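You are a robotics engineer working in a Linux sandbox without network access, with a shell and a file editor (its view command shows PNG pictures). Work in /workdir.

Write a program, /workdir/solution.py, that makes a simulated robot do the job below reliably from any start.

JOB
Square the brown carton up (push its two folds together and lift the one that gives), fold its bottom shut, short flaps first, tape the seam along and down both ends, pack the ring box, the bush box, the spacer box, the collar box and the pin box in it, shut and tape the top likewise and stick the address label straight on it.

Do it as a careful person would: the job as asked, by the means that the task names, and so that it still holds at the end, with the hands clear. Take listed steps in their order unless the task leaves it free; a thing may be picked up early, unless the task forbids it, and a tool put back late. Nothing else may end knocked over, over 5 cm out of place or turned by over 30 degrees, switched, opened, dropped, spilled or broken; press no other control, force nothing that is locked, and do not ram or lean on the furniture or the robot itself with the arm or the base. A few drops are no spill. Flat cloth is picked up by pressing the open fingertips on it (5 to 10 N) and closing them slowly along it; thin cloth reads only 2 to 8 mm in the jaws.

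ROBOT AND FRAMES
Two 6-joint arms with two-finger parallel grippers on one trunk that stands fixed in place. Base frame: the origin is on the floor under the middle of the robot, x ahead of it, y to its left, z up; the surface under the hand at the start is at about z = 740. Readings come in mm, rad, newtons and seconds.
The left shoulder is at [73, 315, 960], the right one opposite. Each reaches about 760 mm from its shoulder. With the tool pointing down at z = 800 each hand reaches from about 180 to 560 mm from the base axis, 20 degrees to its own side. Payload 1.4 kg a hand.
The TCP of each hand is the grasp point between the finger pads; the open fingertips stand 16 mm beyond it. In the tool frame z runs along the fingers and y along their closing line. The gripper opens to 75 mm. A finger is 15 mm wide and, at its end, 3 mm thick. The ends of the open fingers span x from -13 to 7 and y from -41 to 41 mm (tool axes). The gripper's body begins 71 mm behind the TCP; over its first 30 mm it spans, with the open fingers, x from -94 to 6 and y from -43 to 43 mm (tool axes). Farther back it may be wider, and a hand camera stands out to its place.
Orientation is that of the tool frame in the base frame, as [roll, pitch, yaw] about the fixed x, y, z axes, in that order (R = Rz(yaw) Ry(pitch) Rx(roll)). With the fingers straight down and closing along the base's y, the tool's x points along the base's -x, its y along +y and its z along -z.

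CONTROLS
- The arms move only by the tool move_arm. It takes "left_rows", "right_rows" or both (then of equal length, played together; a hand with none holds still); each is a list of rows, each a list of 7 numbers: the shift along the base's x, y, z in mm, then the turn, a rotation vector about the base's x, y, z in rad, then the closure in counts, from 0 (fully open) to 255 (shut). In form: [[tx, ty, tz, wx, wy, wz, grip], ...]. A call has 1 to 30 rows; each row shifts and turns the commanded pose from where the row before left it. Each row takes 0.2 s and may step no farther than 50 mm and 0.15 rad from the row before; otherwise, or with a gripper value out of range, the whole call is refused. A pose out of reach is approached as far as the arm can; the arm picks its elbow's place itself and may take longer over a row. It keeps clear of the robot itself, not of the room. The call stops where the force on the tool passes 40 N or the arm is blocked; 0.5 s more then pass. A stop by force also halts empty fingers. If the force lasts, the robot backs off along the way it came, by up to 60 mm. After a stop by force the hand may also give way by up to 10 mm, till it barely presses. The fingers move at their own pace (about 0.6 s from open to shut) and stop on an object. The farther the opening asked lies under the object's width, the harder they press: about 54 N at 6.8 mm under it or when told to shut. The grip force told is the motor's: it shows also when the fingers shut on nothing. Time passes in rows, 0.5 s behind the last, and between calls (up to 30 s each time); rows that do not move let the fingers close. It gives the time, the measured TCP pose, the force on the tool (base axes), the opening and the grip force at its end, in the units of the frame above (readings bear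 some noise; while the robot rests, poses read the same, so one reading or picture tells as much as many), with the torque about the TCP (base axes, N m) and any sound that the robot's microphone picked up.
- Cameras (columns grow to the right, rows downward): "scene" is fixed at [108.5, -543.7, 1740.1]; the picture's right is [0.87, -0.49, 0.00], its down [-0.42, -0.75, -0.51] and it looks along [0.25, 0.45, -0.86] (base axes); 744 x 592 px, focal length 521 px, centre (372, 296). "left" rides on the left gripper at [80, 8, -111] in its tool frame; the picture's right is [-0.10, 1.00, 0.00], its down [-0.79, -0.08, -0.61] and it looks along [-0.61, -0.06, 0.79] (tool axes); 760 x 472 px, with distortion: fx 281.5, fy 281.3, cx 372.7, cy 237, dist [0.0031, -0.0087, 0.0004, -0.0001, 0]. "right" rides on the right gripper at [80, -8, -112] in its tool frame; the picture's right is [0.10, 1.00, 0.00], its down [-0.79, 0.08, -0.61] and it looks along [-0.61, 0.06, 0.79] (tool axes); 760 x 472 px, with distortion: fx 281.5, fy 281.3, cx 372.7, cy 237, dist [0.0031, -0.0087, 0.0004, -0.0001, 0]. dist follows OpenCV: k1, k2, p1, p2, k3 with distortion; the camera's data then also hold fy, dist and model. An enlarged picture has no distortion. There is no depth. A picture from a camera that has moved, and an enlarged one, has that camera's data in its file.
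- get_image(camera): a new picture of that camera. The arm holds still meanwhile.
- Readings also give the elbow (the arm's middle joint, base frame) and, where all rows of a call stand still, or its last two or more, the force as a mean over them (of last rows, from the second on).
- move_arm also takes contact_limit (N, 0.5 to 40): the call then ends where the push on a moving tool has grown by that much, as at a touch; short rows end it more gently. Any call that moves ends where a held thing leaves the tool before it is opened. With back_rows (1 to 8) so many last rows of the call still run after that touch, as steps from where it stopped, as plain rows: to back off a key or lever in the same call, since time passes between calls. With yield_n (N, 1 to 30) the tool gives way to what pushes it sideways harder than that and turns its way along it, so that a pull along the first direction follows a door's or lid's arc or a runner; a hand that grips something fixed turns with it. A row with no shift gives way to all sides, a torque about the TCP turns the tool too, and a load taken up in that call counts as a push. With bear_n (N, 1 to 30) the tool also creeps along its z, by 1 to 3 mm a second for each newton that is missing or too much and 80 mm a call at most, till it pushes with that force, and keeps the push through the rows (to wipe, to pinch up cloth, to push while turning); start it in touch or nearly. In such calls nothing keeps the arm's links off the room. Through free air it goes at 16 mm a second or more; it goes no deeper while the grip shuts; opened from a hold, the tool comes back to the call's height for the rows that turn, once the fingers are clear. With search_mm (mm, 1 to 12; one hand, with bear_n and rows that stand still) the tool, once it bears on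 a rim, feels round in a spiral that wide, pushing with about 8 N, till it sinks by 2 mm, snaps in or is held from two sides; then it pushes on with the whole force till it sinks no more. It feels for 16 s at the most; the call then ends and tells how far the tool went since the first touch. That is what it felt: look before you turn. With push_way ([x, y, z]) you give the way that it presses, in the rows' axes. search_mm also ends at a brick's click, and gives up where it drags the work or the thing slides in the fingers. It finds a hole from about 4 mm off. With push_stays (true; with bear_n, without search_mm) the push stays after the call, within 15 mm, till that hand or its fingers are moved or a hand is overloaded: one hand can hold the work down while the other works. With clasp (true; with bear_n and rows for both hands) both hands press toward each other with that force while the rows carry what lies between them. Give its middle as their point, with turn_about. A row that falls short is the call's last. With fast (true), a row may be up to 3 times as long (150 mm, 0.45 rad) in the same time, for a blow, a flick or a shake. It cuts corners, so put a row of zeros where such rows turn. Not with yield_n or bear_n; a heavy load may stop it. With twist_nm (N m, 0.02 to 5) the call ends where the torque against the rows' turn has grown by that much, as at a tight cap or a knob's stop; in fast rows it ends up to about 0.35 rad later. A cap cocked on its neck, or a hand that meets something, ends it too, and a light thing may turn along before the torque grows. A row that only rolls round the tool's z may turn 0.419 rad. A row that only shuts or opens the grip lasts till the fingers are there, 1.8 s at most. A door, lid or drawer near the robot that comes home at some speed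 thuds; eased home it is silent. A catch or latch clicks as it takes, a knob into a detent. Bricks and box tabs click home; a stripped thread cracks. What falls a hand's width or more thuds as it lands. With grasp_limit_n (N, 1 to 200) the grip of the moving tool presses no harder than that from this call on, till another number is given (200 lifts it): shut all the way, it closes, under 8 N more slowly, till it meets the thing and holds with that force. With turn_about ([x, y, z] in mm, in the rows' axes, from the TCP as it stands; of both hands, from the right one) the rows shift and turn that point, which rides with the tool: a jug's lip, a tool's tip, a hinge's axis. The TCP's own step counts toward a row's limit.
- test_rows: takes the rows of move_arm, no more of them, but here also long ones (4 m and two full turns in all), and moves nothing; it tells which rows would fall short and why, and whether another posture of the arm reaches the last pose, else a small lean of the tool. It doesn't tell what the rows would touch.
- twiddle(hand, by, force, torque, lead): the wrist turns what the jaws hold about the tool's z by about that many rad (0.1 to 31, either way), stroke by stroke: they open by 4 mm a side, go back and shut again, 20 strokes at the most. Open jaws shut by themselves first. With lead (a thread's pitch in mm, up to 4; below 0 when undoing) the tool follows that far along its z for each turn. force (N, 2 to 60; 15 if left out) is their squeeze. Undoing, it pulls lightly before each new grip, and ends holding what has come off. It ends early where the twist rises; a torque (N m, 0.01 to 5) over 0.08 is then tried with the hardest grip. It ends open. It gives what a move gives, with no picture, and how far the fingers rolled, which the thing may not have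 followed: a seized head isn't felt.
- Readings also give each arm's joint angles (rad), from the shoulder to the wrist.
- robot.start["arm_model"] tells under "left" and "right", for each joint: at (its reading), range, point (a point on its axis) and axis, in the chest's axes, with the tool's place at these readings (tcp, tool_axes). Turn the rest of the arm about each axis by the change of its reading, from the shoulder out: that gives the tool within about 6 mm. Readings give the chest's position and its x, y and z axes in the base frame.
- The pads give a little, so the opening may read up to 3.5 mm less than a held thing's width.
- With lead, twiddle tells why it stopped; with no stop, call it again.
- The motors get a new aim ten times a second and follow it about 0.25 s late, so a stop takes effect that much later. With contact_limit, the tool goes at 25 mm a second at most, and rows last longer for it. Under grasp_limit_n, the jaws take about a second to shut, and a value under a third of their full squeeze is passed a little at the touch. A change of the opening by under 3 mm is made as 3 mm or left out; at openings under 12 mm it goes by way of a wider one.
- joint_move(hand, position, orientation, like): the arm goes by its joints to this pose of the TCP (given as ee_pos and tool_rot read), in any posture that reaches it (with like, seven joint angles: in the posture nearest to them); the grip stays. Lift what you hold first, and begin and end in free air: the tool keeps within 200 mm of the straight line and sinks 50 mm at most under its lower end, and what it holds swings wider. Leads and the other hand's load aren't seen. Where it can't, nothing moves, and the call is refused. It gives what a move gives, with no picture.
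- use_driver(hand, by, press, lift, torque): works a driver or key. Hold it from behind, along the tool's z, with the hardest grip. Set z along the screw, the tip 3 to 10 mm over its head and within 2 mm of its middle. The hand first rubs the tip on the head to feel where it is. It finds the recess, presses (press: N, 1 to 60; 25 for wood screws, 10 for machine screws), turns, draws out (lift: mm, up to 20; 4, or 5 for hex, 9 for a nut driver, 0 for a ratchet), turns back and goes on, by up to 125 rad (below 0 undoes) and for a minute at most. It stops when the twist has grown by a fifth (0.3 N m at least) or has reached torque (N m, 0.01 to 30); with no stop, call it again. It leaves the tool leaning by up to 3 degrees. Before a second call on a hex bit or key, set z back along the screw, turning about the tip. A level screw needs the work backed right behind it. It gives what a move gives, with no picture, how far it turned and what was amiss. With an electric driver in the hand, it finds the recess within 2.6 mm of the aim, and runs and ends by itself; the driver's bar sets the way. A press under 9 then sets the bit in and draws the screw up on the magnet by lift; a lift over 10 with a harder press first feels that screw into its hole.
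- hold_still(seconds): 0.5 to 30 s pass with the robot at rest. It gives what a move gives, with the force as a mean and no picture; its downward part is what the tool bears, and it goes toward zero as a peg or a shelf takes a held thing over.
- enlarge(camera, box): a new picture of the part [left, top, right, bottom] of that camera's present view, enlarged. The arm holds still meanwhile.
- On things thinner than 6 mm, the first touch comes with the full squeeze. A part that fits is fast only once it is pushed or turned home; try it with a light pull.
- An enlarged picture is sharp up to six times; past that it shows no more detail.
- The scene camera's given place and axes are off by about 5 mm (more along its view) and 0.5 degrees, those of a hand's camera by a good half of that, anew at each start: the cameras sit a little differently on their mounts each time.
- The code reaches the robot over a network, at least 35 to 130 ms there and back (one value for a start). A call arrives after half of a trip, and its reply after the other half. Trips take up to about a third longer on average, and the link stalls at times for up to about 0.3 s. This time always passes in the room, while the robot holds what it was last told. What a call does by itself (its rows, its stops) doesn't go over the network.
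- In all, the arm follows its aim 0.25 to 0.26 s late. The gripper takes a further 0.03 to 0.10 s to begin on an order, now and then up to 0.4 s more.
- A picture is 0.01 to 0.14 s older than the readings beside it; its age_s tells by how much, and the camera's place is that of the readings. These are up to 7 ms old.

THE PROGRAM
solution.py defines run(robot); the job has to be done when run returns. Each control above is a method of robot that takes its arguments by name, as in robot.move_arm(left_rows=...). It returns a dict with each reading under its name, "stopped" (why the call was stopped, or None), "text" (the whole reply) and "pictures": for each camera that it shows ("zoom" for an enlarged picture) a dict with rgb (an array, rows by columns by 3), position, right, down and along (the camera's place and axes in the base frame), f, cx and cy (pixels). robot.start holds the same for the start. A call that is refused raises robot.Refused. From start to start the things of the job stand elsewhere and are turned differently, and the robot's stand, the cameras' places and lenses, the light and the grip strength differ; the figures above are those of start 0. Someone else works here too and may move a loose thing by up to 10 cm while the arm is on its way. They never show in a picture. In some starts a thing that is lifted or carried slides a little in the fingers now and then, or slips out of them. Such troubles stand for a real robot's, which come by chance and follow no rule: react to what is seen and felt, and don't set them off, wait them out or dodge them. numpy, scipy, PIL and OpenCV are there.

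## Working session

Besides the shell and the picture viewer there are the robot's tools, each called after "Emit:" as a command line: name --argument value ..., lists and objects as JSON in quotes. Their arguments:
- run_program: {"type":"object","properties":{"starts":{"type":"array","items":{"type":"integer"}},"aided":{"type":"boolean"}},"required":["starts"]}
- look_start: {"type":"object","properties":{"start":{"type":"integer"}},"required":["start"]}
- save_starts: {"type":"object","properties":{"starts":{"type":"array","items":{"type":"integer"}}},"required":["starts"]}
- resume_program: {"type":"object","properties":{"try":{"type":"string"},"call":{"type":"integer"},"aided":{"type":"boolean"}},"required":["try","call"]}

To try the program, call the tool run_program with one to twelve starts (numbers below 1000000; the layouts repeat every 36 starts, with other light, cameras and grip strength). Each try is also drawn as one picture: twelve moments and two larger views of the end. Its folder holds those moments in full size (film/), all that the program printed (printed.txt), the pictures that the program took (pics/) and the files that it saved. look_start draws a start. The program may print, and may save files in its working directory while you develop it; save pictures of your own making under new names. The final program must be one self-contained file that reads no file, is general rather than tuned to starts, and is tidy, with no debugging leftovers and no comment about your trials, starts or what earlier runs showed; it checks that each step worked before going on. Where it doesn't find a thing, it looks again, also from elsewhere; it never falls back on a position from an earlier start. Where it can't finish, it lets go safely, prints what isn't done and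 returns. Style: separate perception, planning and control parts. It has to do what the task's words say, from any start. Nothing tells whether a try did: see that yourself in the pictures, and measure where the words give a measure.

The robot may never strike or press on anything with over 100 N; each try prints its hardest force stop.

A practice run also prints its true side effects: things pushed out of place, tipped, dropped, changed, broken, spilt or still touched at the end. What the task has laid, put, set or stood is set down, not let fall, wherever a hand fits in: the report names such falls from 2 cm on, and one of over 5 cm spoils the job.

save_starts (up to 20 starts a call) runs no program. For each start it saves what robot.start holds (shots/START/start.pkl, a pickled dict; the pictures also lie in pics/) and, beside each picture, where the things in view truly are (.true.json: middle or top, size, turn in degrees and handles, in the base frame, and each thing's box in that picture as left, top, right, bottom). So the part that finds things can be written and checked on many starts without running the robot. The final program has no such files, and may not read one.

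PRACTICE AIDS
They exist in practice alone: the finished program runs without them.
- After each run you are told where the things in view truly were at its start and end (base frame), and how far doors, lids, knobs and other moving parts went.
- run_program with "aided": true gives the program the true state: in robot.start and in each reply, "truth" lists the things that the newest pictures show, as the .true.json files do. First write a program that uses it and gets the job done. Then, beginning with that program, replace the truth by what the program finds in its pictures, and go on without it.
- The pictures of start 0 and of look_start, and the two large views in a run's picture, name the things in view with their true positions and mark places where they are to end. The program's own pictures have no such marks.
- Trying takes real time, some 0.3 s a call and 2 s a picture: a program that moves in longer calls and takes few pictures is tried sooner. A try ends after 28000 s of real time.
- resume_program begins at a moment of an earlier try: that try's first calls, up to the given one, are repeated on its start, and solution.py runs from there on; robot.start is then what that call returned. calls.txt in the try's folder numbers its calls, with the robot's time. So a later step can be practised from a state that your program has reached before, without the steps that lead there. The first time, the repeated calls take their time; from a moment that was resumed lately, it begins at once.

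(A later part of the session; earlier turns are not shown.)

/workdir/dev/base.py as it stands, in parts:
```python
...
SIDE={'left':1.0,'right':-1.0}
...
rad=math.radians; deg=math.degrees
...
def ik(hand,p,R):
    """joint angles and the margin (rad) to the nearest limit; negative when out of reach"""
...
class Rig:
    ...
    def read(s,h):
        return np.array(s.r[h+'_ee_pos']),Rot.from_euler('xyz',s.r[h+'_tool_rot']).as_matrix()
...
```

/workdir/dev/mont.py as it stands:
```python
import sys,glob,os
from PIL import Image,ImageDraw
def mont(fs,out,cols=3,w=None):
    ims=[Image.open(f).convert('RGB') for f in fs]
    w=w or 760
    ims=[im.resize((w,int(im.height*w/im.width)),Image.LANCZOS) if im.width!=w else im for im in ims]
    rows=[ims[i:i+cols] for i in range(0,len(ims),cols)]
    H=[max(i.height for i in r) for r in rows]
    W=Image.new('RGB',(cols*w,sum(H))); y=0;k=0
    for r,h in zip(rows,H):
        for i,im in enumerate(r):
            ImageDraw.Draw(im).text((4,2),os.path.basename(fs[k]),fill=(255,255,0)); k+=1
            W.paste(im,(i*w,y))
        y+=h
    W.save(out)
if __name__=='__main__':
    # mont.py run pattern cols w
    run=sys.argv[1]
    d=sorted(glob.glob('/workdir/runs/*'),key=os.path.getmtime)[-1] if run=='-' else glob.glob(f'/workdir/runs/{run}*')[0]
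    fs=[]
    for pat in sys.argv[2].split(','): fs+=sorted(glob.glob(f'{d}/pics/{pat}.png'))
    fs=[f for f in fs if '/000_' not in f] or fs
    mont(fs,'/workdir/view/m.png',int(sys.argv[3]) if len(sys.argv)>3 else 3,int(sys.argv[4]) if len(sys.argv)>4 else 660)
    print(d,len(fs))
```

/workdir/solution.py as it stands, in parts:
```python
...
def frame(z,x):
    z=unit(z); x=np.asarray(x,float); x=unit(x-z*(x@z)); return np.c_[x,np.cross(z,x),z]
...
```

View /workdir/view/a.png

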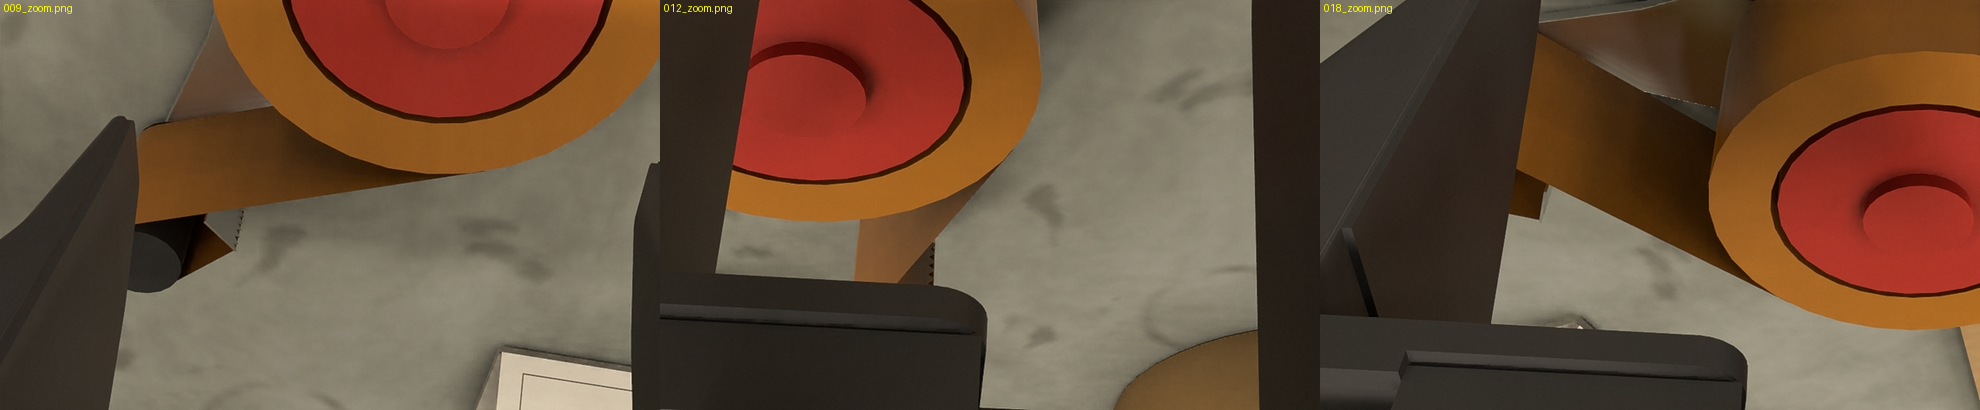

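View /workdir/view/z6.png

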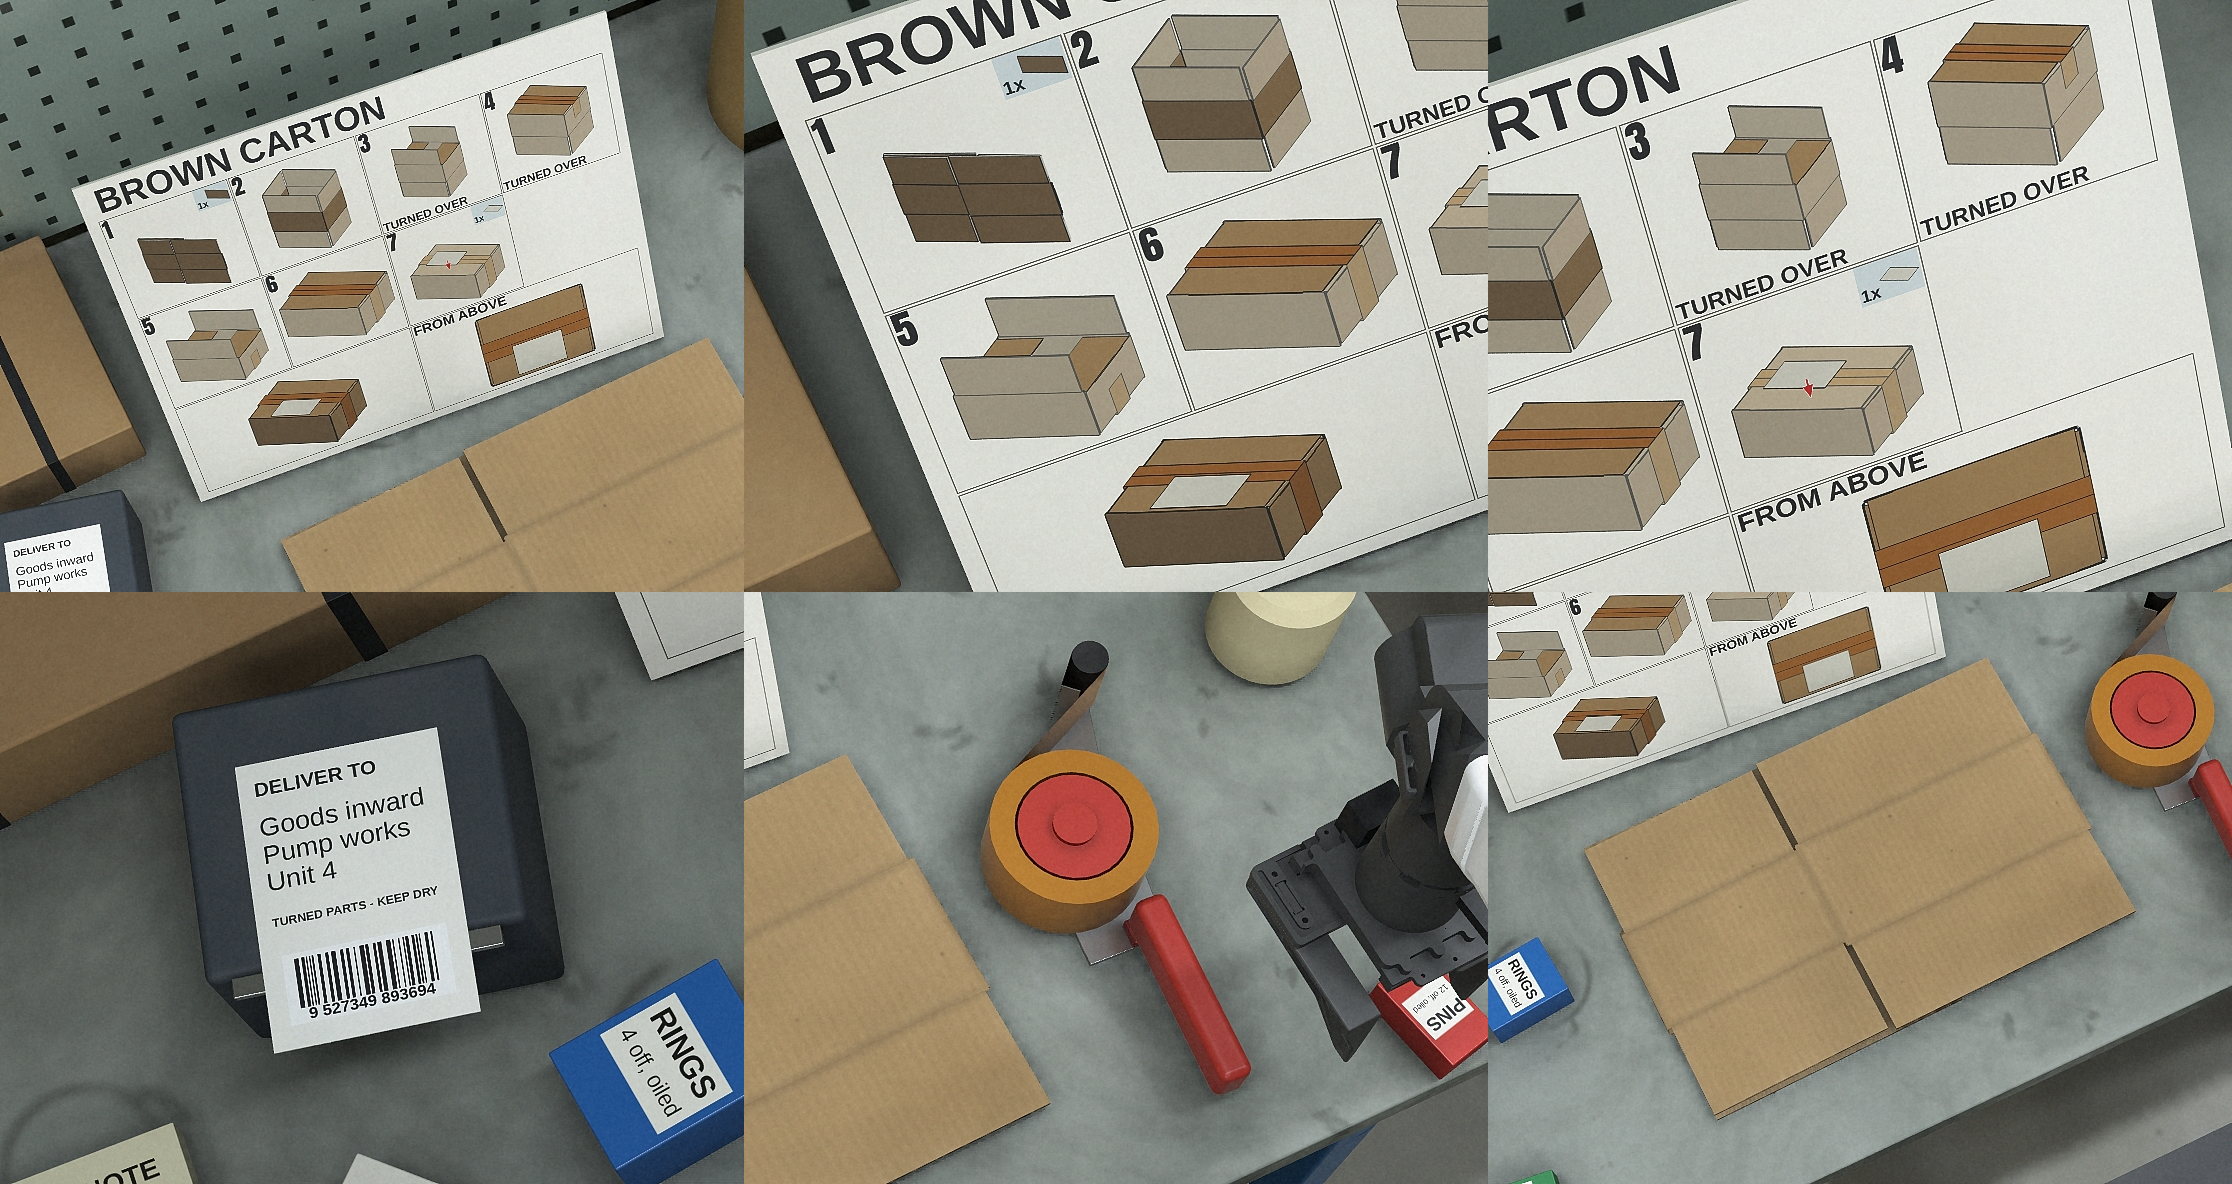

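```bash
cd /workdir; cat > dev/t8.py <<'E'
exec(open('/workdir/dev/base.py').read())
import sys
np.set_printoptions(precision=2)
L=pickle.load(open(sys.argv[1]+'/log.pkl','rb'))
for h in SIDE:
    prev=None; rows=[]
    for e in L:
        q=np.array(e['r'][h+'_joint angles'])[[0,1,3,4,5,6]]; qc=ik(h,*e['cmd'][h])[0]
        if prev is not None: rows.append((qc-prev[1],qc-q,q,q-prev[0]))
        prev=(q,qc)
    D,E,Q,M=map(np.array,zip(*rows))
    for j in range(6):
        m=np.abs(M[:,j])>rad(0.4); m&=np.abs(D[:,j])>1e-4
        s=np.sign(M[m,j]); e=np.degrees(E[m,j]); big=np.abs(M[m,j])>rad(6)
        print(h,j,'+big',np.sort(e[(s>0)&big]),'+sm',np.sort(e[(s>0)&~big]));print('       -big',np.sort(e[(s<0)&big]),'-sm',np.sort(e[(s<0)&~big]))
E
python3 dev/t8.py runs/009_start11; cat runs/009_start11/calls.txt | head; cat runs/008_start11/calls.txt
```

```text
left 0 +big [0.29 0.36 0.41 0.43 0.44] +sm [0.17 0.21 0.26 0.38 0.49 0.54]
       -big [-0.45 -0.4  -0.4  -0.37 -0.24] -sm [-0.44 -0.38 -0.37 -0.25 -0.19  0.04]
left 1 +big [0.71 0.74 0.79 1.04] +sm [0.63 0.67 0.74 0.88 0.89]
       -big [-0.9  -0.82 -0.76 -0.72 -0.52] -sm [-1.   -0.98 -0.97 -0.84 -0.68 -0.65 -0.57]
left 2 +big [0.79 0.81 0.91 1.02 1.02 1.22] +sm [0.45 0.72 0.92 0.99]
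       -big [-1.33 -1.25 -1.21 -1.06 -1.06] -sm [-1.35 -1.22 -1.1  -0.93]
left 3 +big [0.91 1.07 1.08 1.19 1.24 1.78] +sm [0.8  1.22 1.28]
       -big [-2.2  -2.03 -1.62 -1.19 -0.7 ] -sm [-1.54 -1.45 -1.39 -1.26 -0.69]
left 4 +big [0.81 0.93 1.83] +sm [0.35 0.6  0.61 0.85 0.87 1.01 1.07 1.12]
       -big [-1.24 -1.18 -0.84 -0.59] -sm [-0.76 -0.59 -0.39  0.69]
left 5 +big [0.4  0.46 0.73 1.01 1.24 1.27 1.7 ] +sm [0.46 0.68 0.97 1.1 ]
       -big [-1.14 -1.04 -0.8  -0.66 -0.4 ] -sm [-1.13 -1.04 -0.87 -0.78 -0.71 -0.68]
right 0 +big [-0.14  0.05  0.12] +sm [0.12 0.13 0.27]
       -big [-0.45 -0.4  -0.38 -0.31 -0.28] -sm [-0.8  -0.65 -0.54 -0.48 -0.42 -0.41 -0.37 -0.34 -0.33 -0.2 ]
right 1 +big [0.65 0.75 0.98 1.02] +sm [0.44 0.76 0.92 0.94 1.03]
       -big [-0.99 -0.59 -0.52 -0.37  0.14] -sm [-1.19 -0.91 -0.86 -0.82 -0.34 -0.24]
right 2 +big [0.66 0.71 0.83 0.95 1.08 1.44] +sm [0.43 0.56 0.73 0.97 1.02]
       -big [-1.33 -1.25 -1.25] -sm [-1.85 -1.58 -1.53 -1.38 -1.21]
right 3 +big [1.01 1.08 1.31 1.45] +sm [0.05 0.8  0.85 0.92 0.95 1.36]
       -big [-3.   -2.14 -1.81 -1.76 -0.94] -sm [-1.39 -1.1  -1.07 -0.98 -0.94]
right 4 +big [0.24 0.32 0.64 1.05 1.96] +sm [-0.01  0.63  0.71  0.83  0.83  1.35]
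       -big [-1.51 -1.25 -0.99 -0.95] -sm [-2.   -1.24 -1.11 -0.95 -0.89 -0.82]
right 5 +big [0.28 0.54 1.13 1.2  1.25] +sm [0.58 0.63 0.64 1.04 1.18]
       -big [-2.58 -2.01 -0.75 -0.68] -sm [-1.14 -1.08 -0.94 -0.93 -0.74 -0.68]
1 2.0 s move_arm
2 4.2 s move_arm
3 5.4 s move_arm
4 6.4 s move_arm
5 10.6 s move_arm
6 11.6 s move_arm
7 14.4 s move_arm
8 15.6 s move_arm
9 16.5 s move_arm
10 19.0 s move_arm
1 2.0 s move_arm
2 4.2 s move_arm
3 5.7 s move_arm
4 5.8 s get_image
5 5.9 s enlarge
6 7.7 s move_arm
7 7.8 s enlarge
8 10.4 s move_arm
9 10.4 s enlarge
10 12.7 s move_arm
11 12.7 s enlarge
12 14.0 s move_arm
13 14.1 s get_image
14 14.2 s enlarge
15 19.8 s hold_still
16 19.9 s get_image
```

```bash
cd /workdir; mkdir -p src; cat > src/10_geom.py <<'E'
import math
from collections import namedtuple

import cv2
import numpy as np
from scipy import ndimage
from scipy.optimize import least_squares
from scipy.spatial.transform import Rotation

# =============================================================================
# Geometry and arm kinematics (mm, base frame)
# =============================================================================

TABLE = 740.0
SIDE = {'left': 1.0, 'right': -1.0}
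OTHER = {'left': 'right', 'right': 'left'}
rad, deg = math.radians, math.degrees


class Trouble(Exception):
    """A step could not be done or did not check out."""


def vec(*values):
    return np.array(values, float)


def norm(v):
    return float(np.linalg.norm(v))


def unit(v):
    return np.asarray(v, float) / norm(v)


def sin(degrees):
    return math.sin(rad(degrees))


def cos(degrees):
    return math.cos(rad(degrees))


def wrap(angle, period=360.0):
    return (angle + period / 2) % period - period / 2


def rot_x(degrees):
    c, s = cos(degrees), sin(degrees)
    return np.array([[1, 0, 0], [0, c, -s], [0, s, c]])


def rot_y(degrees):
    c, s = cos(degrees), sin(degrees)
    return np.array([[c, 0, s], [0, 1, 0], [-s, 0, c]])


def rot_z(degrees):
    c, s = cos(degrees), sin(degrees)
    return np.array([[c, -s, 0], [s, c, 0], [0, 0, 1]])


def to_rotvec(R):
    return Rotation.from_matrix(R).as_rotvec()


def from_rotvec(w):
    return Rotation.from_rotvec(w).as_matrix()


def axes(z, x):
    """The rotation whose z is the given way and whose x is nearest to the other."""
    z = unit(z)
    x = unit(np.asarray(x, float) - z * (np.asarray(x, float) @ z))
    return np.column_stack([x, np.cross(z, x), z])


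DOWN = np.diag([-1.0, 1.0, -1.0])
UP = vec(0, 0, 1)


class Pose(namedtuple('Pose', 'p R')):
    """A rigid frame: origin p and axes R."""

    def __matmul__(self, other):
        return Pose(self.p + self.R @ other.p, self.R @ other.R)

    def at(self, *point):
        """Local point(s) in the outer frame."""
        local = np.asarray(point if len(point) == 3 else point[0], float)
        return self.p + local @ self.R.T

    def local(self, point):
        return (np.asarray(point, float) - self.p) @ self.R

    def inverse(self):
        return Pose(-self.R.T @ self.p, self.R.T)

    def shifted(self, *shift):
        return Pose(self.p + np.asarray(shift if len(shift) == 3 else shift[0], float), self.R)

    def backed(self, distance):
        return Pose(self.p - distance * self.R[:, 2], self.R)

    def toward(self, other, share):
        turn = to_rotvec(other.R @ self.R.T)
        return Pose(self.p + share * (other.p - self.p), from_rotvec(share * turn) @ self.R)

    def gap(self, other):
        """Distance (mm) and angle (degrees) to another frame."""
        return norm(other.p - self.p), deg(norm(to_rotvec(other.R @ self.R.T)))

    @property
    def yaw(self):
        return deg(math.atan2(self.R[1, 0], self.R[0, 0]))


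def flat_pose(x, y, yaw, z=TABLE):
    return Pose(vec(x, y, z), rot_z(yaw))


def placed(point, R, tool_point):
    """The tool pose with axes R that has its own tool_point at point."""
    return Pose(np.asarray(point, float) - R @ np.asarray(tool_point, float), R)


LIMITS = np.degrees([[-2.58, 3.02], [-1.536, 2.059], [0.035, 3.054],
                     [-1.536, 1.536], [0.035, 3.107], [-2.059, 2.059]])
UPPER_ARM, FOREARM, WRIST = 264.0, vec(245, 0, 60), 74.0
WRIST_TO_TCP = vec(44, 0, 166.3)
TOOL_AT_ZERO = np.array([[0, 0, 1.0], [0, 1, 0], [-1, 0, 0]])


def arm_links(hand, q):
    """Frames of the upper arm, forearm, wrist link, wrist and tool for joint angles in degrees."""
    s = SIDE[hand]
    R = rot_z(-s * q[0])
    upper = Pose(vec(60, 300 * s, 960) + 20 * R[:, 0], R @ rot_y(q[1]))
    fore = Pose(upper.at(0, 0, UPPER_ARM), upper.R @ rot_y(q[2] - 90))
    link = Pose(fore.at(FOREARM), fore.R @ rot_y(q[3]))
    wrist = Pose(link.at(WRIST, 0, 0), link.R @ rot_z(s * (q[4] - 90)))
    R = wrist.R @ rot_x(-s * q[5]) @ TOOL_AT_ZERO
    return upper, fore, link, wrist, Pose(wrist.p + R @ WRIST_TO_TCP, R)


def tool_pose(hand, q):
    return arm_links(hand, q)[-1]


def solve_arm(hand, pose):
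    """Joint angles for a tool pose and the margin to the nearest limit, below 0 if out of reach."""
    s = SIDE[hand]
    wrist = pose.p - pose.R @ WRIST_TO_TCP - vec(60, 300 * s, 960)
    swing = deg(math.atan2(wrist[1], wrist[0]))
    wrist = rot_z(-swing) @ wrist - vec(20, 0, 0)
    R = rot_z(-swing) @ pose.R
    sideways = deg(math.asin(min(1.0, max(-1.0, R[1, 2]))))
    pitch = deg(math.atan2(-R[2, 2], R[0, 2]))
    pitch += 360 if pitch < -115 else 0
    rest = (rot_y(pitch) @ rot_z(sideways)).T @ R @ TOOL_AT_ZERO.T
    roll = deg(math.atan2(rest[2, 1], rest[1, 1]))
    joint = wrist - WRIST * vec(cos(pitch), 0, -sin(pitch))
    span, fore = math.hypot(joint[0], joint[2]), norm(FOREARM)
    bend = deg(math.acos(min(1.0, max(-1.0, (span ** 2 - UPPER_ARM ** 2 - fore ** 2) / (2 * UPPER_ARM * fore)))))
    lift = deg(math.atan2(joint[0], joint[2]) - math.atan2(fore * sin(bend), UPPER_ARM + fore * cos(bend)))
    elbow = bend + deg(math.atan2(FOREARM[2], FOREARM[0]))
    q = vec(-s * swing, lift, elbow, pitch + 90 - lift - elbow, s * sideways + 90, -s * roll)
    return q, min((q - LIMITS[:, 0]).min(), (LIMITS[:, 1] - q).min(), (UPPER_ARM + fore - span) / 1.5)


def jacobian(hand, q):
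    """Tool motion (m, rad) for each radian of each joint."""
    s = SIDE[hand]
    upper, fore, link, wrist, tool = arm_links(hand, q)
    ways = [-s * UP, upper.R[:, 1], fore.R[:, 1], link.R[:, 1], s * link.R[:, 2], -s * wrist.R[:, 0]]
    points = [vec(60, 300 * s, 0), upper.p, fore.p, link.p, wrist.p, wrist.p]
    return np.array([np.r_[np.cross(w, tool.p - p) / 1000, w] for w, p in zip(ways, points)]).T

E
cat > src/40_ctrl.py <<'E'

# =============================================================================
# Control: soft arms with friction
# =============================================================================

JOINT_READINGS = [0, 1, 3, 4, 5, 6]
JOINT_DRAG = vec(0.33, 0.78, 1.02, 0.95, 0.70, 0.70)      # degrees that friction holds a joint back
JOINT_STIFFNESS = vec(80, 80, 80, 10, 10, 10)             # N m per rad
ROW_TIME, ROW_SHIFT, ROW_TURN, CALL_ROWS = 0.2, 48.0, 8.3, 30
OPEN, SHUT, FULL_GAP = 0, 255, 75.0


def closure(gap):
    return int(round(np.clip(SHUT * (1 - gap / FULL_GAP), OPEN, SHUT)))


class Arm:
    """One arm's state: where it is wanted, what was sent and what it reads."""

    def __init__(self, hand, reply):
        self.hand = hand
        self.offset = np.zeros(6)       # true joint angles less the read ones
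        self.lead = np.zeros(6)         # added to the command to overcome friction
        self.trim = np.zeros(6)         # added to the command against sag
        self.strain = np.zeros(6)       # added to the command to push with
        self.grip = OPEN
        self.take(reply)
        self.forget_command()

    def take(self, reply):
        self.read = np.degrees(np.array(reply[self.hand + '_joint angles'])[JOINT_READINGS])
        self.opening = float(reply[self.hand + '_finger_gap'])
        self.force = np.array(reply[self.hand + '_force'], float)

    def forget_command(self):
        """Take the arm's present place as its command, as after a stop."""
        self.lead, self.strain, self.trim = np.zeros(6), np.zeros(6), np.zeros(6)
        self.aim = self.pose
        self.sent = tool_pose(self.hand, self.read)

    @property
    def q(self):
        return self.read + self.offset

    @property
    def pose(self):
        return tool_pose(self.hand, self.q)

    @property
    def miss(self):
        """Joint angles still missing to the aim."""
        return solve_arm(self.hand, self.aim)[0] - self.q

    def strain_for(self, q, wrench):
        return np.degrees(jacobian(self.hand, q).T @ wrench / JOINT_STIFFNESS)

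    def commands(self, path, push):
        """Poses to send so that the tool truly follows path while exerting push(pose)."""
        before = solve_arm(self.hand, self.aim)[0]
        strain0, out = self.strain, []
        for i, pose in enumerate(path):
            q = solve_arm(self.hand, pose)[0]
            self.lead = np.clip(self.lead + 8 * (q - before), -0.9 * JOINT_DRAG, 0.9 * JOINT_DRAG)
            wanted = self.strain_for(q, push(pose)) if push else np.zeros(6)
            share = min(1.0, (i + 1) / min(3, len(path)))
            self.strain = strain0 + share * (wanted - strain0)
            command = q - self.offset + self.lead + self.trim + self.strain
            out.append(tool_pose(self.hand, np.clip(command, LIMITS[:, 0] + 0.3, LIMITS[:, 1] - 0.3)))
            before = q
        self.aim = path[-1]
        return out


def timed(routes, speed, turn_speed):
    """Sample the hands' routes (equally many waypoints each) once a row, easing in and out."""
    count = len(next(iter(routes.values())))
    spans = []
    for i in range(count - 1):
        gaps = [route[i].gap(route[i + 1]) for route in routes.values()]
        spans.append(max(1e-6, max(max(d / speed, a / turn_speed) for d, a in gaps)))
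    marks = np.r_[0, np.cumsum(spans)]
    rows = int(math.ceil(marks[-1] / ROW_TIME + 1.2))
    weights = np.ones(rows)
    weights[0], weights[-1] = 0.6, 0.3
    if rows > 3:
        weights[-2] = 0.7
    places = np.interp(np.cumsum(weights) / weights.sum() * marks[-1], marks, np.arange(count))
    paths = {}
    for hand, route in routes.items():
        index = np.minimum(places.astype(int), count - 2)
        paths[hand] = [route[i].toward(route[i + 1], s - i) for i, s in zip(index, places)]
    return paths


class Rig:
    """Both arms and the cameras."""

    def __init__(self, robot):
        self.robot = robot
        self.arms = {hand: Arm(hand, robot.start) for hand in SIDE}
        self.stopped, self.text = None, ''

    def __getitem__(self, hand):
        return self.arms[hand]

    def call(self, name, **arguments):
        reply = getattr(self.robot, name)(**arguments)
        if 'left_joint angles' in reply:
            for arm in self.arms.values():
                arm.take(reply)
        self.text = reply.get('text') or ''
        self.stopped = reply.get('stopped') or ('out of reach' if 'out of reach' in self.text else None)
        return reply

    def send(self, commands, **options):
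        """Play the commanded poses; too long steps are split. False if the robot stopped early."""
        rows = {hand: [] for hand in commands}
        for step in zip(*commands.values()):
            gaps = [self[hand].sent.gap(pose) for hand, pose in zip(commands, step)]
            parts = max(1, int(math.ceil(max(max(d / ROW_SHIFT, a / ROW_TURN) for d, a in gaps))))
            for hand, pose in zip(commands, step):
                arm = self[hand]
                row = np.r_[pose.p - arm.sent.p, to_rotvec(pose.R @ arm.sent.R.T)] / parts
                rows[hand] += [[float(v) for v in row] + [int(arm.grip)]] * parts
                arm.sent = pose
        total = len(next(iter(rows.values())))
        for first in range(0, total, CALL_ROWS):
            self.call('move_arm', **{hand + '_rows': part[first:first + CALL_ROWS] for hand, part in rows.items()},
                      **options)
            if self.stopped:
                for hand in commands:
                    self[hand].forget_command()
                return False
        return True

    def move(self, speed=150.0, turn=32.0, push=None, rest=0, **routes):
        """Move along straight lines through the given waypoints, hands in step."""
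        routes = {hand: [route] if isinstance(route, Pose) else list(route) for hand, route in routes.items()}
        longest = max(len(route) for route in routes.values())
        routes = {hand: [self[hand].aim] + route + route[-1:] * (longest - len(route))
                  for hand, route in routes.items()}
        paths = timed(routes, speed, turn)
        return self.send({hand: self[hand].commands(path + path[-1:] * rest, (push or {}).get(hand))
                          for hand, path in paths.items()})

    def swing(self, speed=190.0, turn=36.0, push=None, **goals):
        """Move to the goals along straight lines in joint space."""
        routes = {}
        for hand, goal in goals.items():
            q0, q1 = solve_arm(hand, self[hand].aim)[0], solve_arm(hand, goal)[0]
            routes[hand] = [tool_pose(hand, q0 + (q1 - q0) * s) for s in np.linspace(0, 1, 13)[1:]]
        return self.move(speed, turn, push, **routes)

    def settle(self, *hands, within=1.5, tries=2):
        """Nudge free hands until they read where they are wanted."""
        for _ in range(tries):
            commands = {}
            for hand in hands:
                arm = self[hand]
                distance, angle = arm.aim.gap(arm.pose)
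                if distance < within and angle < within / 2:
                    continue
                miss = arm.miss
                for j in np.flatnonzero(np.abs(miss) > 0.12):
                    if miss[j] * arm.lead[j] > 0 and abs(arm.lead[j]) > 0.8 * JOINT_DRAG[j]:
                        arm.trim[j] += 0.8 * miss[j]
                    else:
                        arm.trim[j] += 0.5 * np.sign(miss[j]) * max(0.0, abs(miss[j]) - 0.3)
                    arm.lead[j] = 0.9 * JOINT_DRAG[j] * np.sign(miss[j])
                q = solve_arm(hand, arm.aim)[0] - arm.offset + arm.lead + arm.trim + arm.strain
                commands[hand] = [tool_pose(hand, np.clip(q, LIMITS[:, 0] + 0.3, LIMITS[:, 1] - 0.3))] * 2
            if not commands or not self.send(commands):
                break

    def jaws(self, rows=1, limit=None, **gaps):
        """Set the openings (mm) while the arms stand still."""
        for hand, gap in gaps.items():
            self[hand].grip = closure(gap)
        options = {} if limit is None else {'grasp_limit_n': limit}
        return self.send({hand: [self[hand].sent] * rows for hand in gaps}, **options)

    def home_command(self, hand, goal):
        """Go by the joints to goal, which makes the robot's command known exactly."""
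        arm = self[hand]
        q = solve_arm(hand, goal)[0] - arm.offset
        sent = tool_pose(hand, q)
        self.call('joint_move', hand=hand, position=[float(v) for v in sent.p],
                  orientation=[float(v) for v in Rotation.from_matrix(sent.R).as_euler('xyz')],
                  like=[float(v) for v in np.radians(np.insert(q, 2, 0.0))])
        arm.forget_command()
        if not self.stopped:
            arm.aim, arm.sent, arm.lead = goal, sent, np.zeros(6)

E
cat > dev/dev.py <<'E'

# ---------------- dev only
import pickle, base64, os, sys
np.set_printoptions(precision=1, suppress=True, linewidth=200)
KNOWN={6:([0.14,0.95,-0.28,-0.25,-0.52,-1.55],[-0.34,0.66,0.22,-0.6,0,-3.18]),13:([0.49,0.29,-0.11,1.12,0.37,1.68],[-0.87,0,0.13,1.19,-1.94,-1.8])}
def plain(o):
    if isinstance(o,Pose): return ('POSE',o.p,o.R)
    if isinstance(o,dict): return {k:plain(v) for k,v in o.items()}
    if isinstance(o,list): return [plain(v) for v in o]
    return o
def unplain(o):
    if isinstance(o,tuple) and len(o)==3 and isinstance(o[0],str) and o[0]=='POSE': return Pose(o[1],o[2])
    if isinstance(o,dict): return {k:unplain(v) for k,v in o.items()}
    if isinstance(o,list): return [unplain(v) for v in o]
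    return o
class Dev(Rig):
    def __init__(s,robot,start=None,say=True):
        Rig.__init__(s,robot); s.n=0; s.T={}; s.log={}; s.mem={}; s.say=say; s.t=0; s.calls=[]
        s.scene={k:v for k,v in (robot.start.get('pictures') or {}).get('scene',{}).items() if k!='rgb'}
        if RESUME:
            st=unplain(pickle.loads(base64.b64decode(RESUME)))
            for h in SIDE: s[h].__dict__.update(st['arms'][h])
            s.n=st['n']; s.T=st['T']; s.mem=st['mem']; s.scene=st['scene']
        elif start in KNOWN:
            for h,o in zip(SIDE,KNOWN[start]): s[h].offset=vec(*o); s[h].forget_command()
        for t in robot.start.get('truth') or []: s.T[t['name']]=t
    def call(s,name,**a):
        r=Rig.call(s,name,**a); s.n+=1; s.t=r.get('time_s',s.t)
        for t in r.get('truth') or []: s.T[t['name']]=t
        s.calls.append((s.n,name,{k:v for k,v in r.items() if k!='pictures'}))
        for l in s.text.split('\n'):
            if 'out of reach' in l or 'sound' in l.lower() or 'heard' in l or 'microphone' in l: print('  !!',s.n,l[:200])
        if r.get('stopped'): print('  !! stopped',s.n,r['stopped'])
        return r
    def mark(s,what=''):
        s.log[s.n]=pickle.dumps(plain(dict(arms={h:dict(s[h].__dict__) for h in SIDE},n=s.n,T=s.T,mem=s.mem,scene=s.scene)))
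        if what: print('== mark',s.n,what,'t',s.t)
    def save(s): s.mark(); pickle.dump((s.log,s.calls),open('log.pkl','wb'))
    def send(s,commands,**o):
        ok=Rig.send(s,commands,**o); s.mark()
        if s.say:
            for h in commands:
                a=s[h]; print(s.n,h[0].upper(),a.pose.p,'e',a.pose.p-a.aim.p,'dq',-a.miss,'g%.0f'%a.opening)
        return ok
    def move(s,speed=150.0,turn=32.0,push=None,rest=0,**routes):
        for h,r in routes.items():
            for p in ([r] if isinstance(r,Pose) else r):
                q,m=solve_arm(h,p)
                if m<1: print('  !! reach',h,p.p,q,round(m,1)); break
        return Rig.move(s,speed,turn,push,rest,**routes)
    def shot(s,cam='scene'):
        r=s.call('get_image',camera=cam)['pictures'][cam]; s.mark(); return r
    def zoom(s,X,rr):
        p=s.scene; d=np.array(X,float)-p['position']; z=d@p['along']; u=p['cx']+p['f']*(d@p['right'])/z; v=p['cy']+p['f']*(d@p['down'])/z; h=rr*p['f']/z
        W,H=744,592
        r=s.call('enlarge',camera='scene',box=[int(max(0,u-h*W/H)),int(max(0,v-h)),int(min(W,u+h*W/H)),int(min(H,v+h))])['pictures']['zoom']; s.mark(); return r
    def see(s,X,rr=260):
        s.T={k:v for k,v in s.T.items() if 'now' not in v}; s.zoom(X,rr); s.angles()
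    def angles(s):
        c=s.T.get('brown carton',{})
        short=lambda k: ''.join(w[0] for w in k.split()[2:4])
        print('   #%d'%s.n,' '.join('%s=%.0f'%(short(k),t['now']) for k,t in sorted(s.T.items(),key=lambda a:a[0].split()[3:4]+a[0].split()[2:3]) if 'now' in t),c.get('centre'),c.get('size'),c.get('yaw'),c.get('tilt'))
def guarded(f):
    def run(robot):
        import traceback
        g=Dev(robot,START)
        try: f(g)
        except Exception: traceback.print_exc(file=sys.stdout)
        g.save()
    return run
E
cat > dev/build.py <<'E'
import sys,glob,pickle,base64
# build.py exp.py start [run call]
exp=sys.argv[1]; start=int(sys.argv[2]); res=''
if len(sys.argv)>3:
    d=glob.glob('/workdir/runs/%s*'%sys.argv[3]); d=[x for x in d if x.endswith('start%d'%start)] or d
    log,_=pickle.load(open(d[0]+'/log.pkl','rb')); res=base64.b64encode(log[int(sys.argv[4])]).decode(); print(d[0])
src=''.join(open(f).read() for f in sorted(glob.glob('/workdir/src/*.py')))
src+='\nSTART=%d\nRESUME=%r\n'%(start,res)+open('/workdir/dev/dev.py').read()
for e in exp.split(','): src+=open('/workdir/dev/%s.py'%e).read()
open('/workdir/solution.py','w').write(src); compile(src,'solution.py','exec')
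E
cat > dev/lib.py <<'E'
import glob
for _f in sorted(glob.glob('/workdir/src/*.py')): exec(compile(open(_f).read(),_f,'exec'))
START=None;RESUME=''
exec(open('/workdir/dev/dev.py').read())
E
python3 - <<'E'
exec(open('/workdir/dev/lib.py').read())
q=np.degrees([-0.407, 0.112, 1.812, 1.23, 1.58, -0.401]); P=tool_pose('right',q); print(P.p,solve_arm('right',P),q)
J=jacobian('right',q)
for j in range(6):
    d=np.zeros(6); d[j]=0.01; P1=tool_pose('right',q+d); print(np.abs(np.r_[(P1.p-P.p)/1000,to_rotvec(P1.R@P.R.T)]/rad(.01)-J[:,j]).max()<1e-3,end=' ')
# squaring reach
for cx in (320,400,500):
  for tilt in (20,35,50):
   for fw in (0,20,35):
    out=[]
    for th in (0,30,60,90,110):
        C=vec(cx,30-120-170*cos(th),TABLE+170*sin(th)); R=rot_x(tilt)@rot_y(-fw)@DOWN
        out.append(round(solve_arm('right',placed(C,R,(-2,0,16)))[1]))
    print(cx,tilt,fw,out)
E
```

```text
[ 288.3 -418.8  954.3] (array([-23.3,   6.4, 103.8,  70.5,  90.5, -23. ]), np.float64(17.532508531003202)) [-23.3   6.4 103.8  70.5  90.5 -23. ]
True True True True True True 320 20 0 [48, 46, 36, 35, 38]
320 20 20 [26, 31, 41, 51, 56]
320 20 35 [10, 16, 27, 38, 44]
320 35 0 [52, 45, 40, 45, 53]
320 35 20 [29, 31, 35, 41, 44]
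320 35 35 [13, 14, 20, 27, 32]
320 50 0 [41, 40, 38, 40, 43]
320 50 20 [35, 33, 31, 31, 32]
320 50 35 [19, 15, 14, 18, 21]
400 20 0 [53, 39, 30, 27, 29]
400 20 20 [45, 50, 57, 54, 56]
400 20 35 [29, 32, 41, 51, 57]
400 35 0 [49, 38, 33, 37, 43]
400 35 20 [48, 49, 53, 58, 61]
400 35 35 [30, 31, 36, 42, 46]
400 50 0 [40, 33, 34, 39, 41]
400 50 20 [36, 37, 40, 49, 50]
400 50 35 [34, 31, 31, 33, 36]
500 20 0 [34, 22, 11, 0, -7]
500 20 20 [68, 59, 49, 45, 45]
500 20 35 [54, 57, 64, 69, 69]
500 35 0 [29, 21, 16, 15, 11]
500 35 20 [52, 53, 56, 58, 61]
500 35 35 [54, 56, 59, 65, 69]
500 50 0 [17, 15, 18, 27, 28]
500 50 20 [37, 38, 41, 47, 52]
500 50 35 [40, 42, 48, 57, 60]
```

```bash
cd /workdir; cat > dev/e10.py <<'E'
@guarded
def run(g):
    t=g.T['brown carton']; K=flat_pose(t['centre'][0],t['centre'][1],t['yaw']+90); g.mem['K']=K
    TIP=(0,0,16)
    def L(y,z,lean): return K@placed((-20,y,z),rot_x(-lean)@rot_y(-12)@DOWN,TIP)
    def R(y,z,lean): return K@placed((-20,y,z),rot_x(lean)@rot_y(-15)@DOWN,TIP)
    for h in SIDE: g.home_command(h,g[h].pose.shifted(10,0,10))
    for h in SIDE: g[h].grip=SHUT
    g.swing(left=L(135,120,0),right=R(-303,120,20))
    g.move(left=L(135,25,0),right=R(-303,25,20)); g.settle('left','right')
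    g.move(40,left=L(135,-3,0),right=R(-303,-3,20))
    g.see(K.at(0,-80,60))
    g.move(30,left=L(122,-3,0),right=R(-284,-2,20))
    g.see(K.at(0,-80,60))
    def at(th):
        C=vec(-120-170*cos(th),170*sin(th)); d=unit(vec(120,4)-C)
        P=C+d*max(0,8-th/6)+vec(-2,-6)*min(1,th/10)+vec(0,-8)*min(1,th/60)
        return L(122,-2,np.clip(th-45,0,60)),R(P[0],P[1],20+th*0.2)
    def arc(a,b):
        P=[at(t) for t in np.arange(a,b+0.1,4.0)]
        g.move(70,left=[p[0] for p in P],right=[p[1] for p in P]); g.see(K.at(0,-80,60))
    arc(2,22); arc(26,58); arc(62,90)
    g.move(50,right=g['right'].aim.shifted(0,-60,0)); g.see(K.at(0,-80,60))
    g.call('hold_still',seconds=5); g.see(K.at(0,-80,60))
E
python3 dev/build.py e10 6
```

```text
(no output)
```

Emit:
run_program --starts '[6]' --aided true

```text
start 6: the program ran to its end; ended at 25 s after 19 calls; force stops 0; side effects: order carton is still touched; order carton left is still touched; order ring box is still touched; picture: runs/010_start6/film.png
truly, at the start (base frame, mm): brown carton middle [502.0, 14.0, 742.0], turned -88.0 degrees; ring box middle [533.0, 234.0, 760.0], turned -174.0 degrees; brown carton inside top [457.0, 13.0, 828.0], turned -88.0 degrees; bush box middle [364.0, 417.0, 757.0], turned -82.0 degrees; spacer box middle [357.0, 302.0, 755.0], turned 174.0 degrees; collar box middle [513.0, 358.0, 756.0], turned 44.0 degrees; pin box middle [321.0, -524.0, 754.0], turned 103.0 degrees; address label middle [632.0, 310.0, 815.0], turned -103.0 degrees; red tape gun middle [484.0, -373.0, 769.0], turned -3.0 degrees; brown carton right bottom flap middle [417.0, -193.0, 745.0], turned to -0.0 degrees (shut 90.0, open 0.0); brown carton back bottom flap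 middle [412.0, -158.0, 752.0], turned to 0.0 degrees (shut 90.0, open 0.0); delivery note pad middle [530.0, 470.0, 746.0], turned -93.0 degrees; twine spool middle [610.0, -570.0, 785.0], turned -90.0 degrees; brown carton back wall middle [506.0, -156.0, 752.0], turned to 178.0 degrees (shut 90.0, open 0.0); brown carton right top flap middle [597.0, -188.0, 745.0], turned to -0.0 degrees (shut 90.0, open 0.0)
truly, at the end (base frame, mm): brown carton middle [502.0, 15.0, 743.0], turned -90.0 degrees; ring box middle [533.0, 234.0, 760.0], turned -174.0 degrees; brown carton inside top [458.0, 14.0, 829.0], turned -90.0 degrees; bush box middle [364.0, 417.0, 757.0], turned -82.0 degrees; spacer box middle [357.0, 302.0, 755.0], turned 174.0 degrees; collar box middle [513.0, 358.0, 756.0], turned 44.0 degrees; pin box middle [321.0, -524.0, 754.0], turned 103.0 degrees; address label middle [632.0, 310.0, 815.0], turned -103.0 degrees; brown carton left wall middle [502.0, 50.0, 750.0], turned to 2.0 degrees (shut 90.0, open 0.0); brown carton left bottom flap middle [412.0, 50.0, 750.0], turned to 0.0 degrees (shut 90.0, open 0.0); brown carton front bottom flap middle [409.0, 15.0, 743.0], turned to 0.0 degrees (shut 90.0, open 0.0); brown carton left top flap middle [592.0, 51.0, 750.0], turned to 0.0 degrees (shut 90.0, open 0.0); brown carton back wall middle [503.0, -155.0, 751.0], turned to 178.0 degrees (shut 90.0, open 0.0); brown carton back bottom flap middle [409.0, -155.0, 751.0], turned to 0.0 degrees (shut 90.0, open 0.0); brown carton right bottom flap middle [413.0, -190.0, 744.0], turned to -0.0 degrees (shut 90.0, open 0.0); brown carton front top flap middle [596.0, 16.0, 743.0], turned to 0.0 degrees (shut 90.0, open 0.0)
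truly, parts that move: brown carton right bottom flap turns from 90 (shut) to 0 (open) degrees: -0 at the start, -0 to -0 on the way, -0 at the end; brown carton back bottom flap turns from 90 (shut) to 0 (open) degrees: 0 at the start, 0 to 0 on the way, 0 at the end; brown carton back wall turns from 90 (shut) to 0 (open) degrees: 178 at the start, 178 to 178 on the way, 178 at the end; brown carton right top flap turns from 90 (shut) to 0 (open) degrees: -0 at the start, -0 to -0 on the way, -0 at the end; brown carton left wall turns from 90 (shut) to 0 (open) degrees: 2 at the start, 2 to 2 on the way, 2 at the end; brown carton left bottom flap turns from 90 (shut) to 0 (open) degrees: 0 at the start, 0 to 0 on the way, 0 at the end; brown carton left top flap turns from 90 (shut) to 0 (open) degrees: 0 at the start, 0 to 0 on the way, 0 at the end; brown carton front bottom flap turns from 90 (shut) to 0 (open) degrees: 0 at the start, 0 to 0 on the way, 0 at the end
3 L [473.2 147.4 878.8] e [-0.8 -0.7  3.1] dq [ 0.1 -0.7  0.4 -0.2 -0.1 -0.3] g0
3 R [ 488.5 -297.7  874.6] e [-0.1 -2.7  0.1] dq [-0.2 -0.3  0.3 -0.3  0.4 -0.3] g0
4 L [472.2 147.5 784.6] e [-1.7 -0.6  3.9] dq [ 0.2 -0.8  0.5  0.2  0.3  0.3] g0
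4 R [ 486.1 -295.4  782.1] e [-2.6 -0.5  2.5] dq [-0.1 -0.6  0.4  0.4  0.1  0.1] g0
5 L [474.6 149.1 780.7] e [0.7 1.  0.1] dq [-0.1 -0.2  0.4 -0.5  0.1 -0.1] g0
5 R [ 488.8 -295.5  778.9] e [ 0.2 -0.5 -0.6] dq [-0.1 -0.1  0.3 -0.5 -0.   0.1] g0
6 L [474.2 149.1 752.6] e [ 0.2  1.  -0.1] dq [-0.1 -0.   0.1 -0.1 -0.1 -0.3] g0
6 R [ 490.6 -290.1  757.9] e [1.9 4.9 6.4] dq [ 0.2 -0.6 -0.2  0.4 -1.2  0.4] g0
   #7 bb=0 lb=0 rb=-0 lt=0 rt=-0 bw=178 lw=2 [502.0, 14.0, 742.0] [240.0, 101.0, 4.0] -88.0 0
8 L [473.6 136.6 752.1] e [-0.8  1.5 -0.6] dq [-0.1  0.   0.1  0.1  0.2  0.2] g0
8 R [ 489.6 -281.2  752. ] e [ 1.7 -5.2 -0.6] dq [-0.5 -0.   0.1 -0.6  0.4 -0.2] g0
   #9 fb=0 lb=0 rb=-0 lt=0 rt=-0 bw=178 lw=2 [502.0, 19.0, 743.0] [240.0, 101.0, 4.0] -89.0 1
10 L [473.4 138.9 752.7] e [-1.1  3.8 -1. ] dq [-0.1  0.1 -0.   0.5  0.9  0.2] g0
10 R [ 485.1 -269.3  799.1] e [-2.6 -0.9 -9. ] dq [-0.   1.3 -0.2  0.   0.3 -0.1] g0
   #11 bb=0 fb=0 lb=0 rb=-0 lt=0 bw=178 lw=2 [501.0, 21.0, 742.0] [240.0, 101.0, 4.0] -90.0 0
12 L [474.3 143.1 751.7] e [ 0.   4.4 -1.5] dq [-0.2  0.2 -0.2  0.5  0.8 -0.1] g0
12 R [ 483.2 -208.8  873.3] e [ -2.4  -2.  -10.3] dq [-0.2  1.4  0.   0.2  0.3  0. ] g0
   #13 bb=0 fb=0 lb=0 rb=-0 ft=0 lt=0 bw=178 lw=2 [501.0, 20.0, 742.0] [240.0, 101.0, 4.0] -90.0 0
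14 L [475.6 146.  750.7] e [ 1.5 -0.2  1.7] dq [ 0.  -0.2 -0.  -0.1  0.1 -0.2] g0
14 R [ 480.8 -119.7  899.3] e [-1.6 -1.4 -8.9] dq [-0.1  0.9  0.5 -0.3  0.  -0.1] g0
   #15 bb=0 fb=0 lb=0 rb=-0 ft=0 lt=0 bw=178 lw=2 [502.0, 16.0, 743.0] [240.0, 101.0, 4.0] -90.0 0
16 R [ 482.4 -178.7  898.2] e [ -0.1  -0.5 -10. ] dq [ 0.   1.2  0.2 -0.6  0.4  0. ] g0
   #17 bb=0 fb=0 lb=0 rb=-0 ft=0 lt=0 bw=178 lw=2 [502.0, 15.0, 743.0] [240.0, 101.0, 4.0] -90.0 0
   #19 bb=0 fb=0 lb=0 rb=-0 ft=0 lt=0 bw=178 lw=2 [502.0, 15.0, 743.0] [240.0, 101.0, 4.0] -90.0 0
```

```bash
cd /workdir; python3 dev/mont.py - '*zoom' 3 660
```

```text
/workdir/runs/010_start6 7
```

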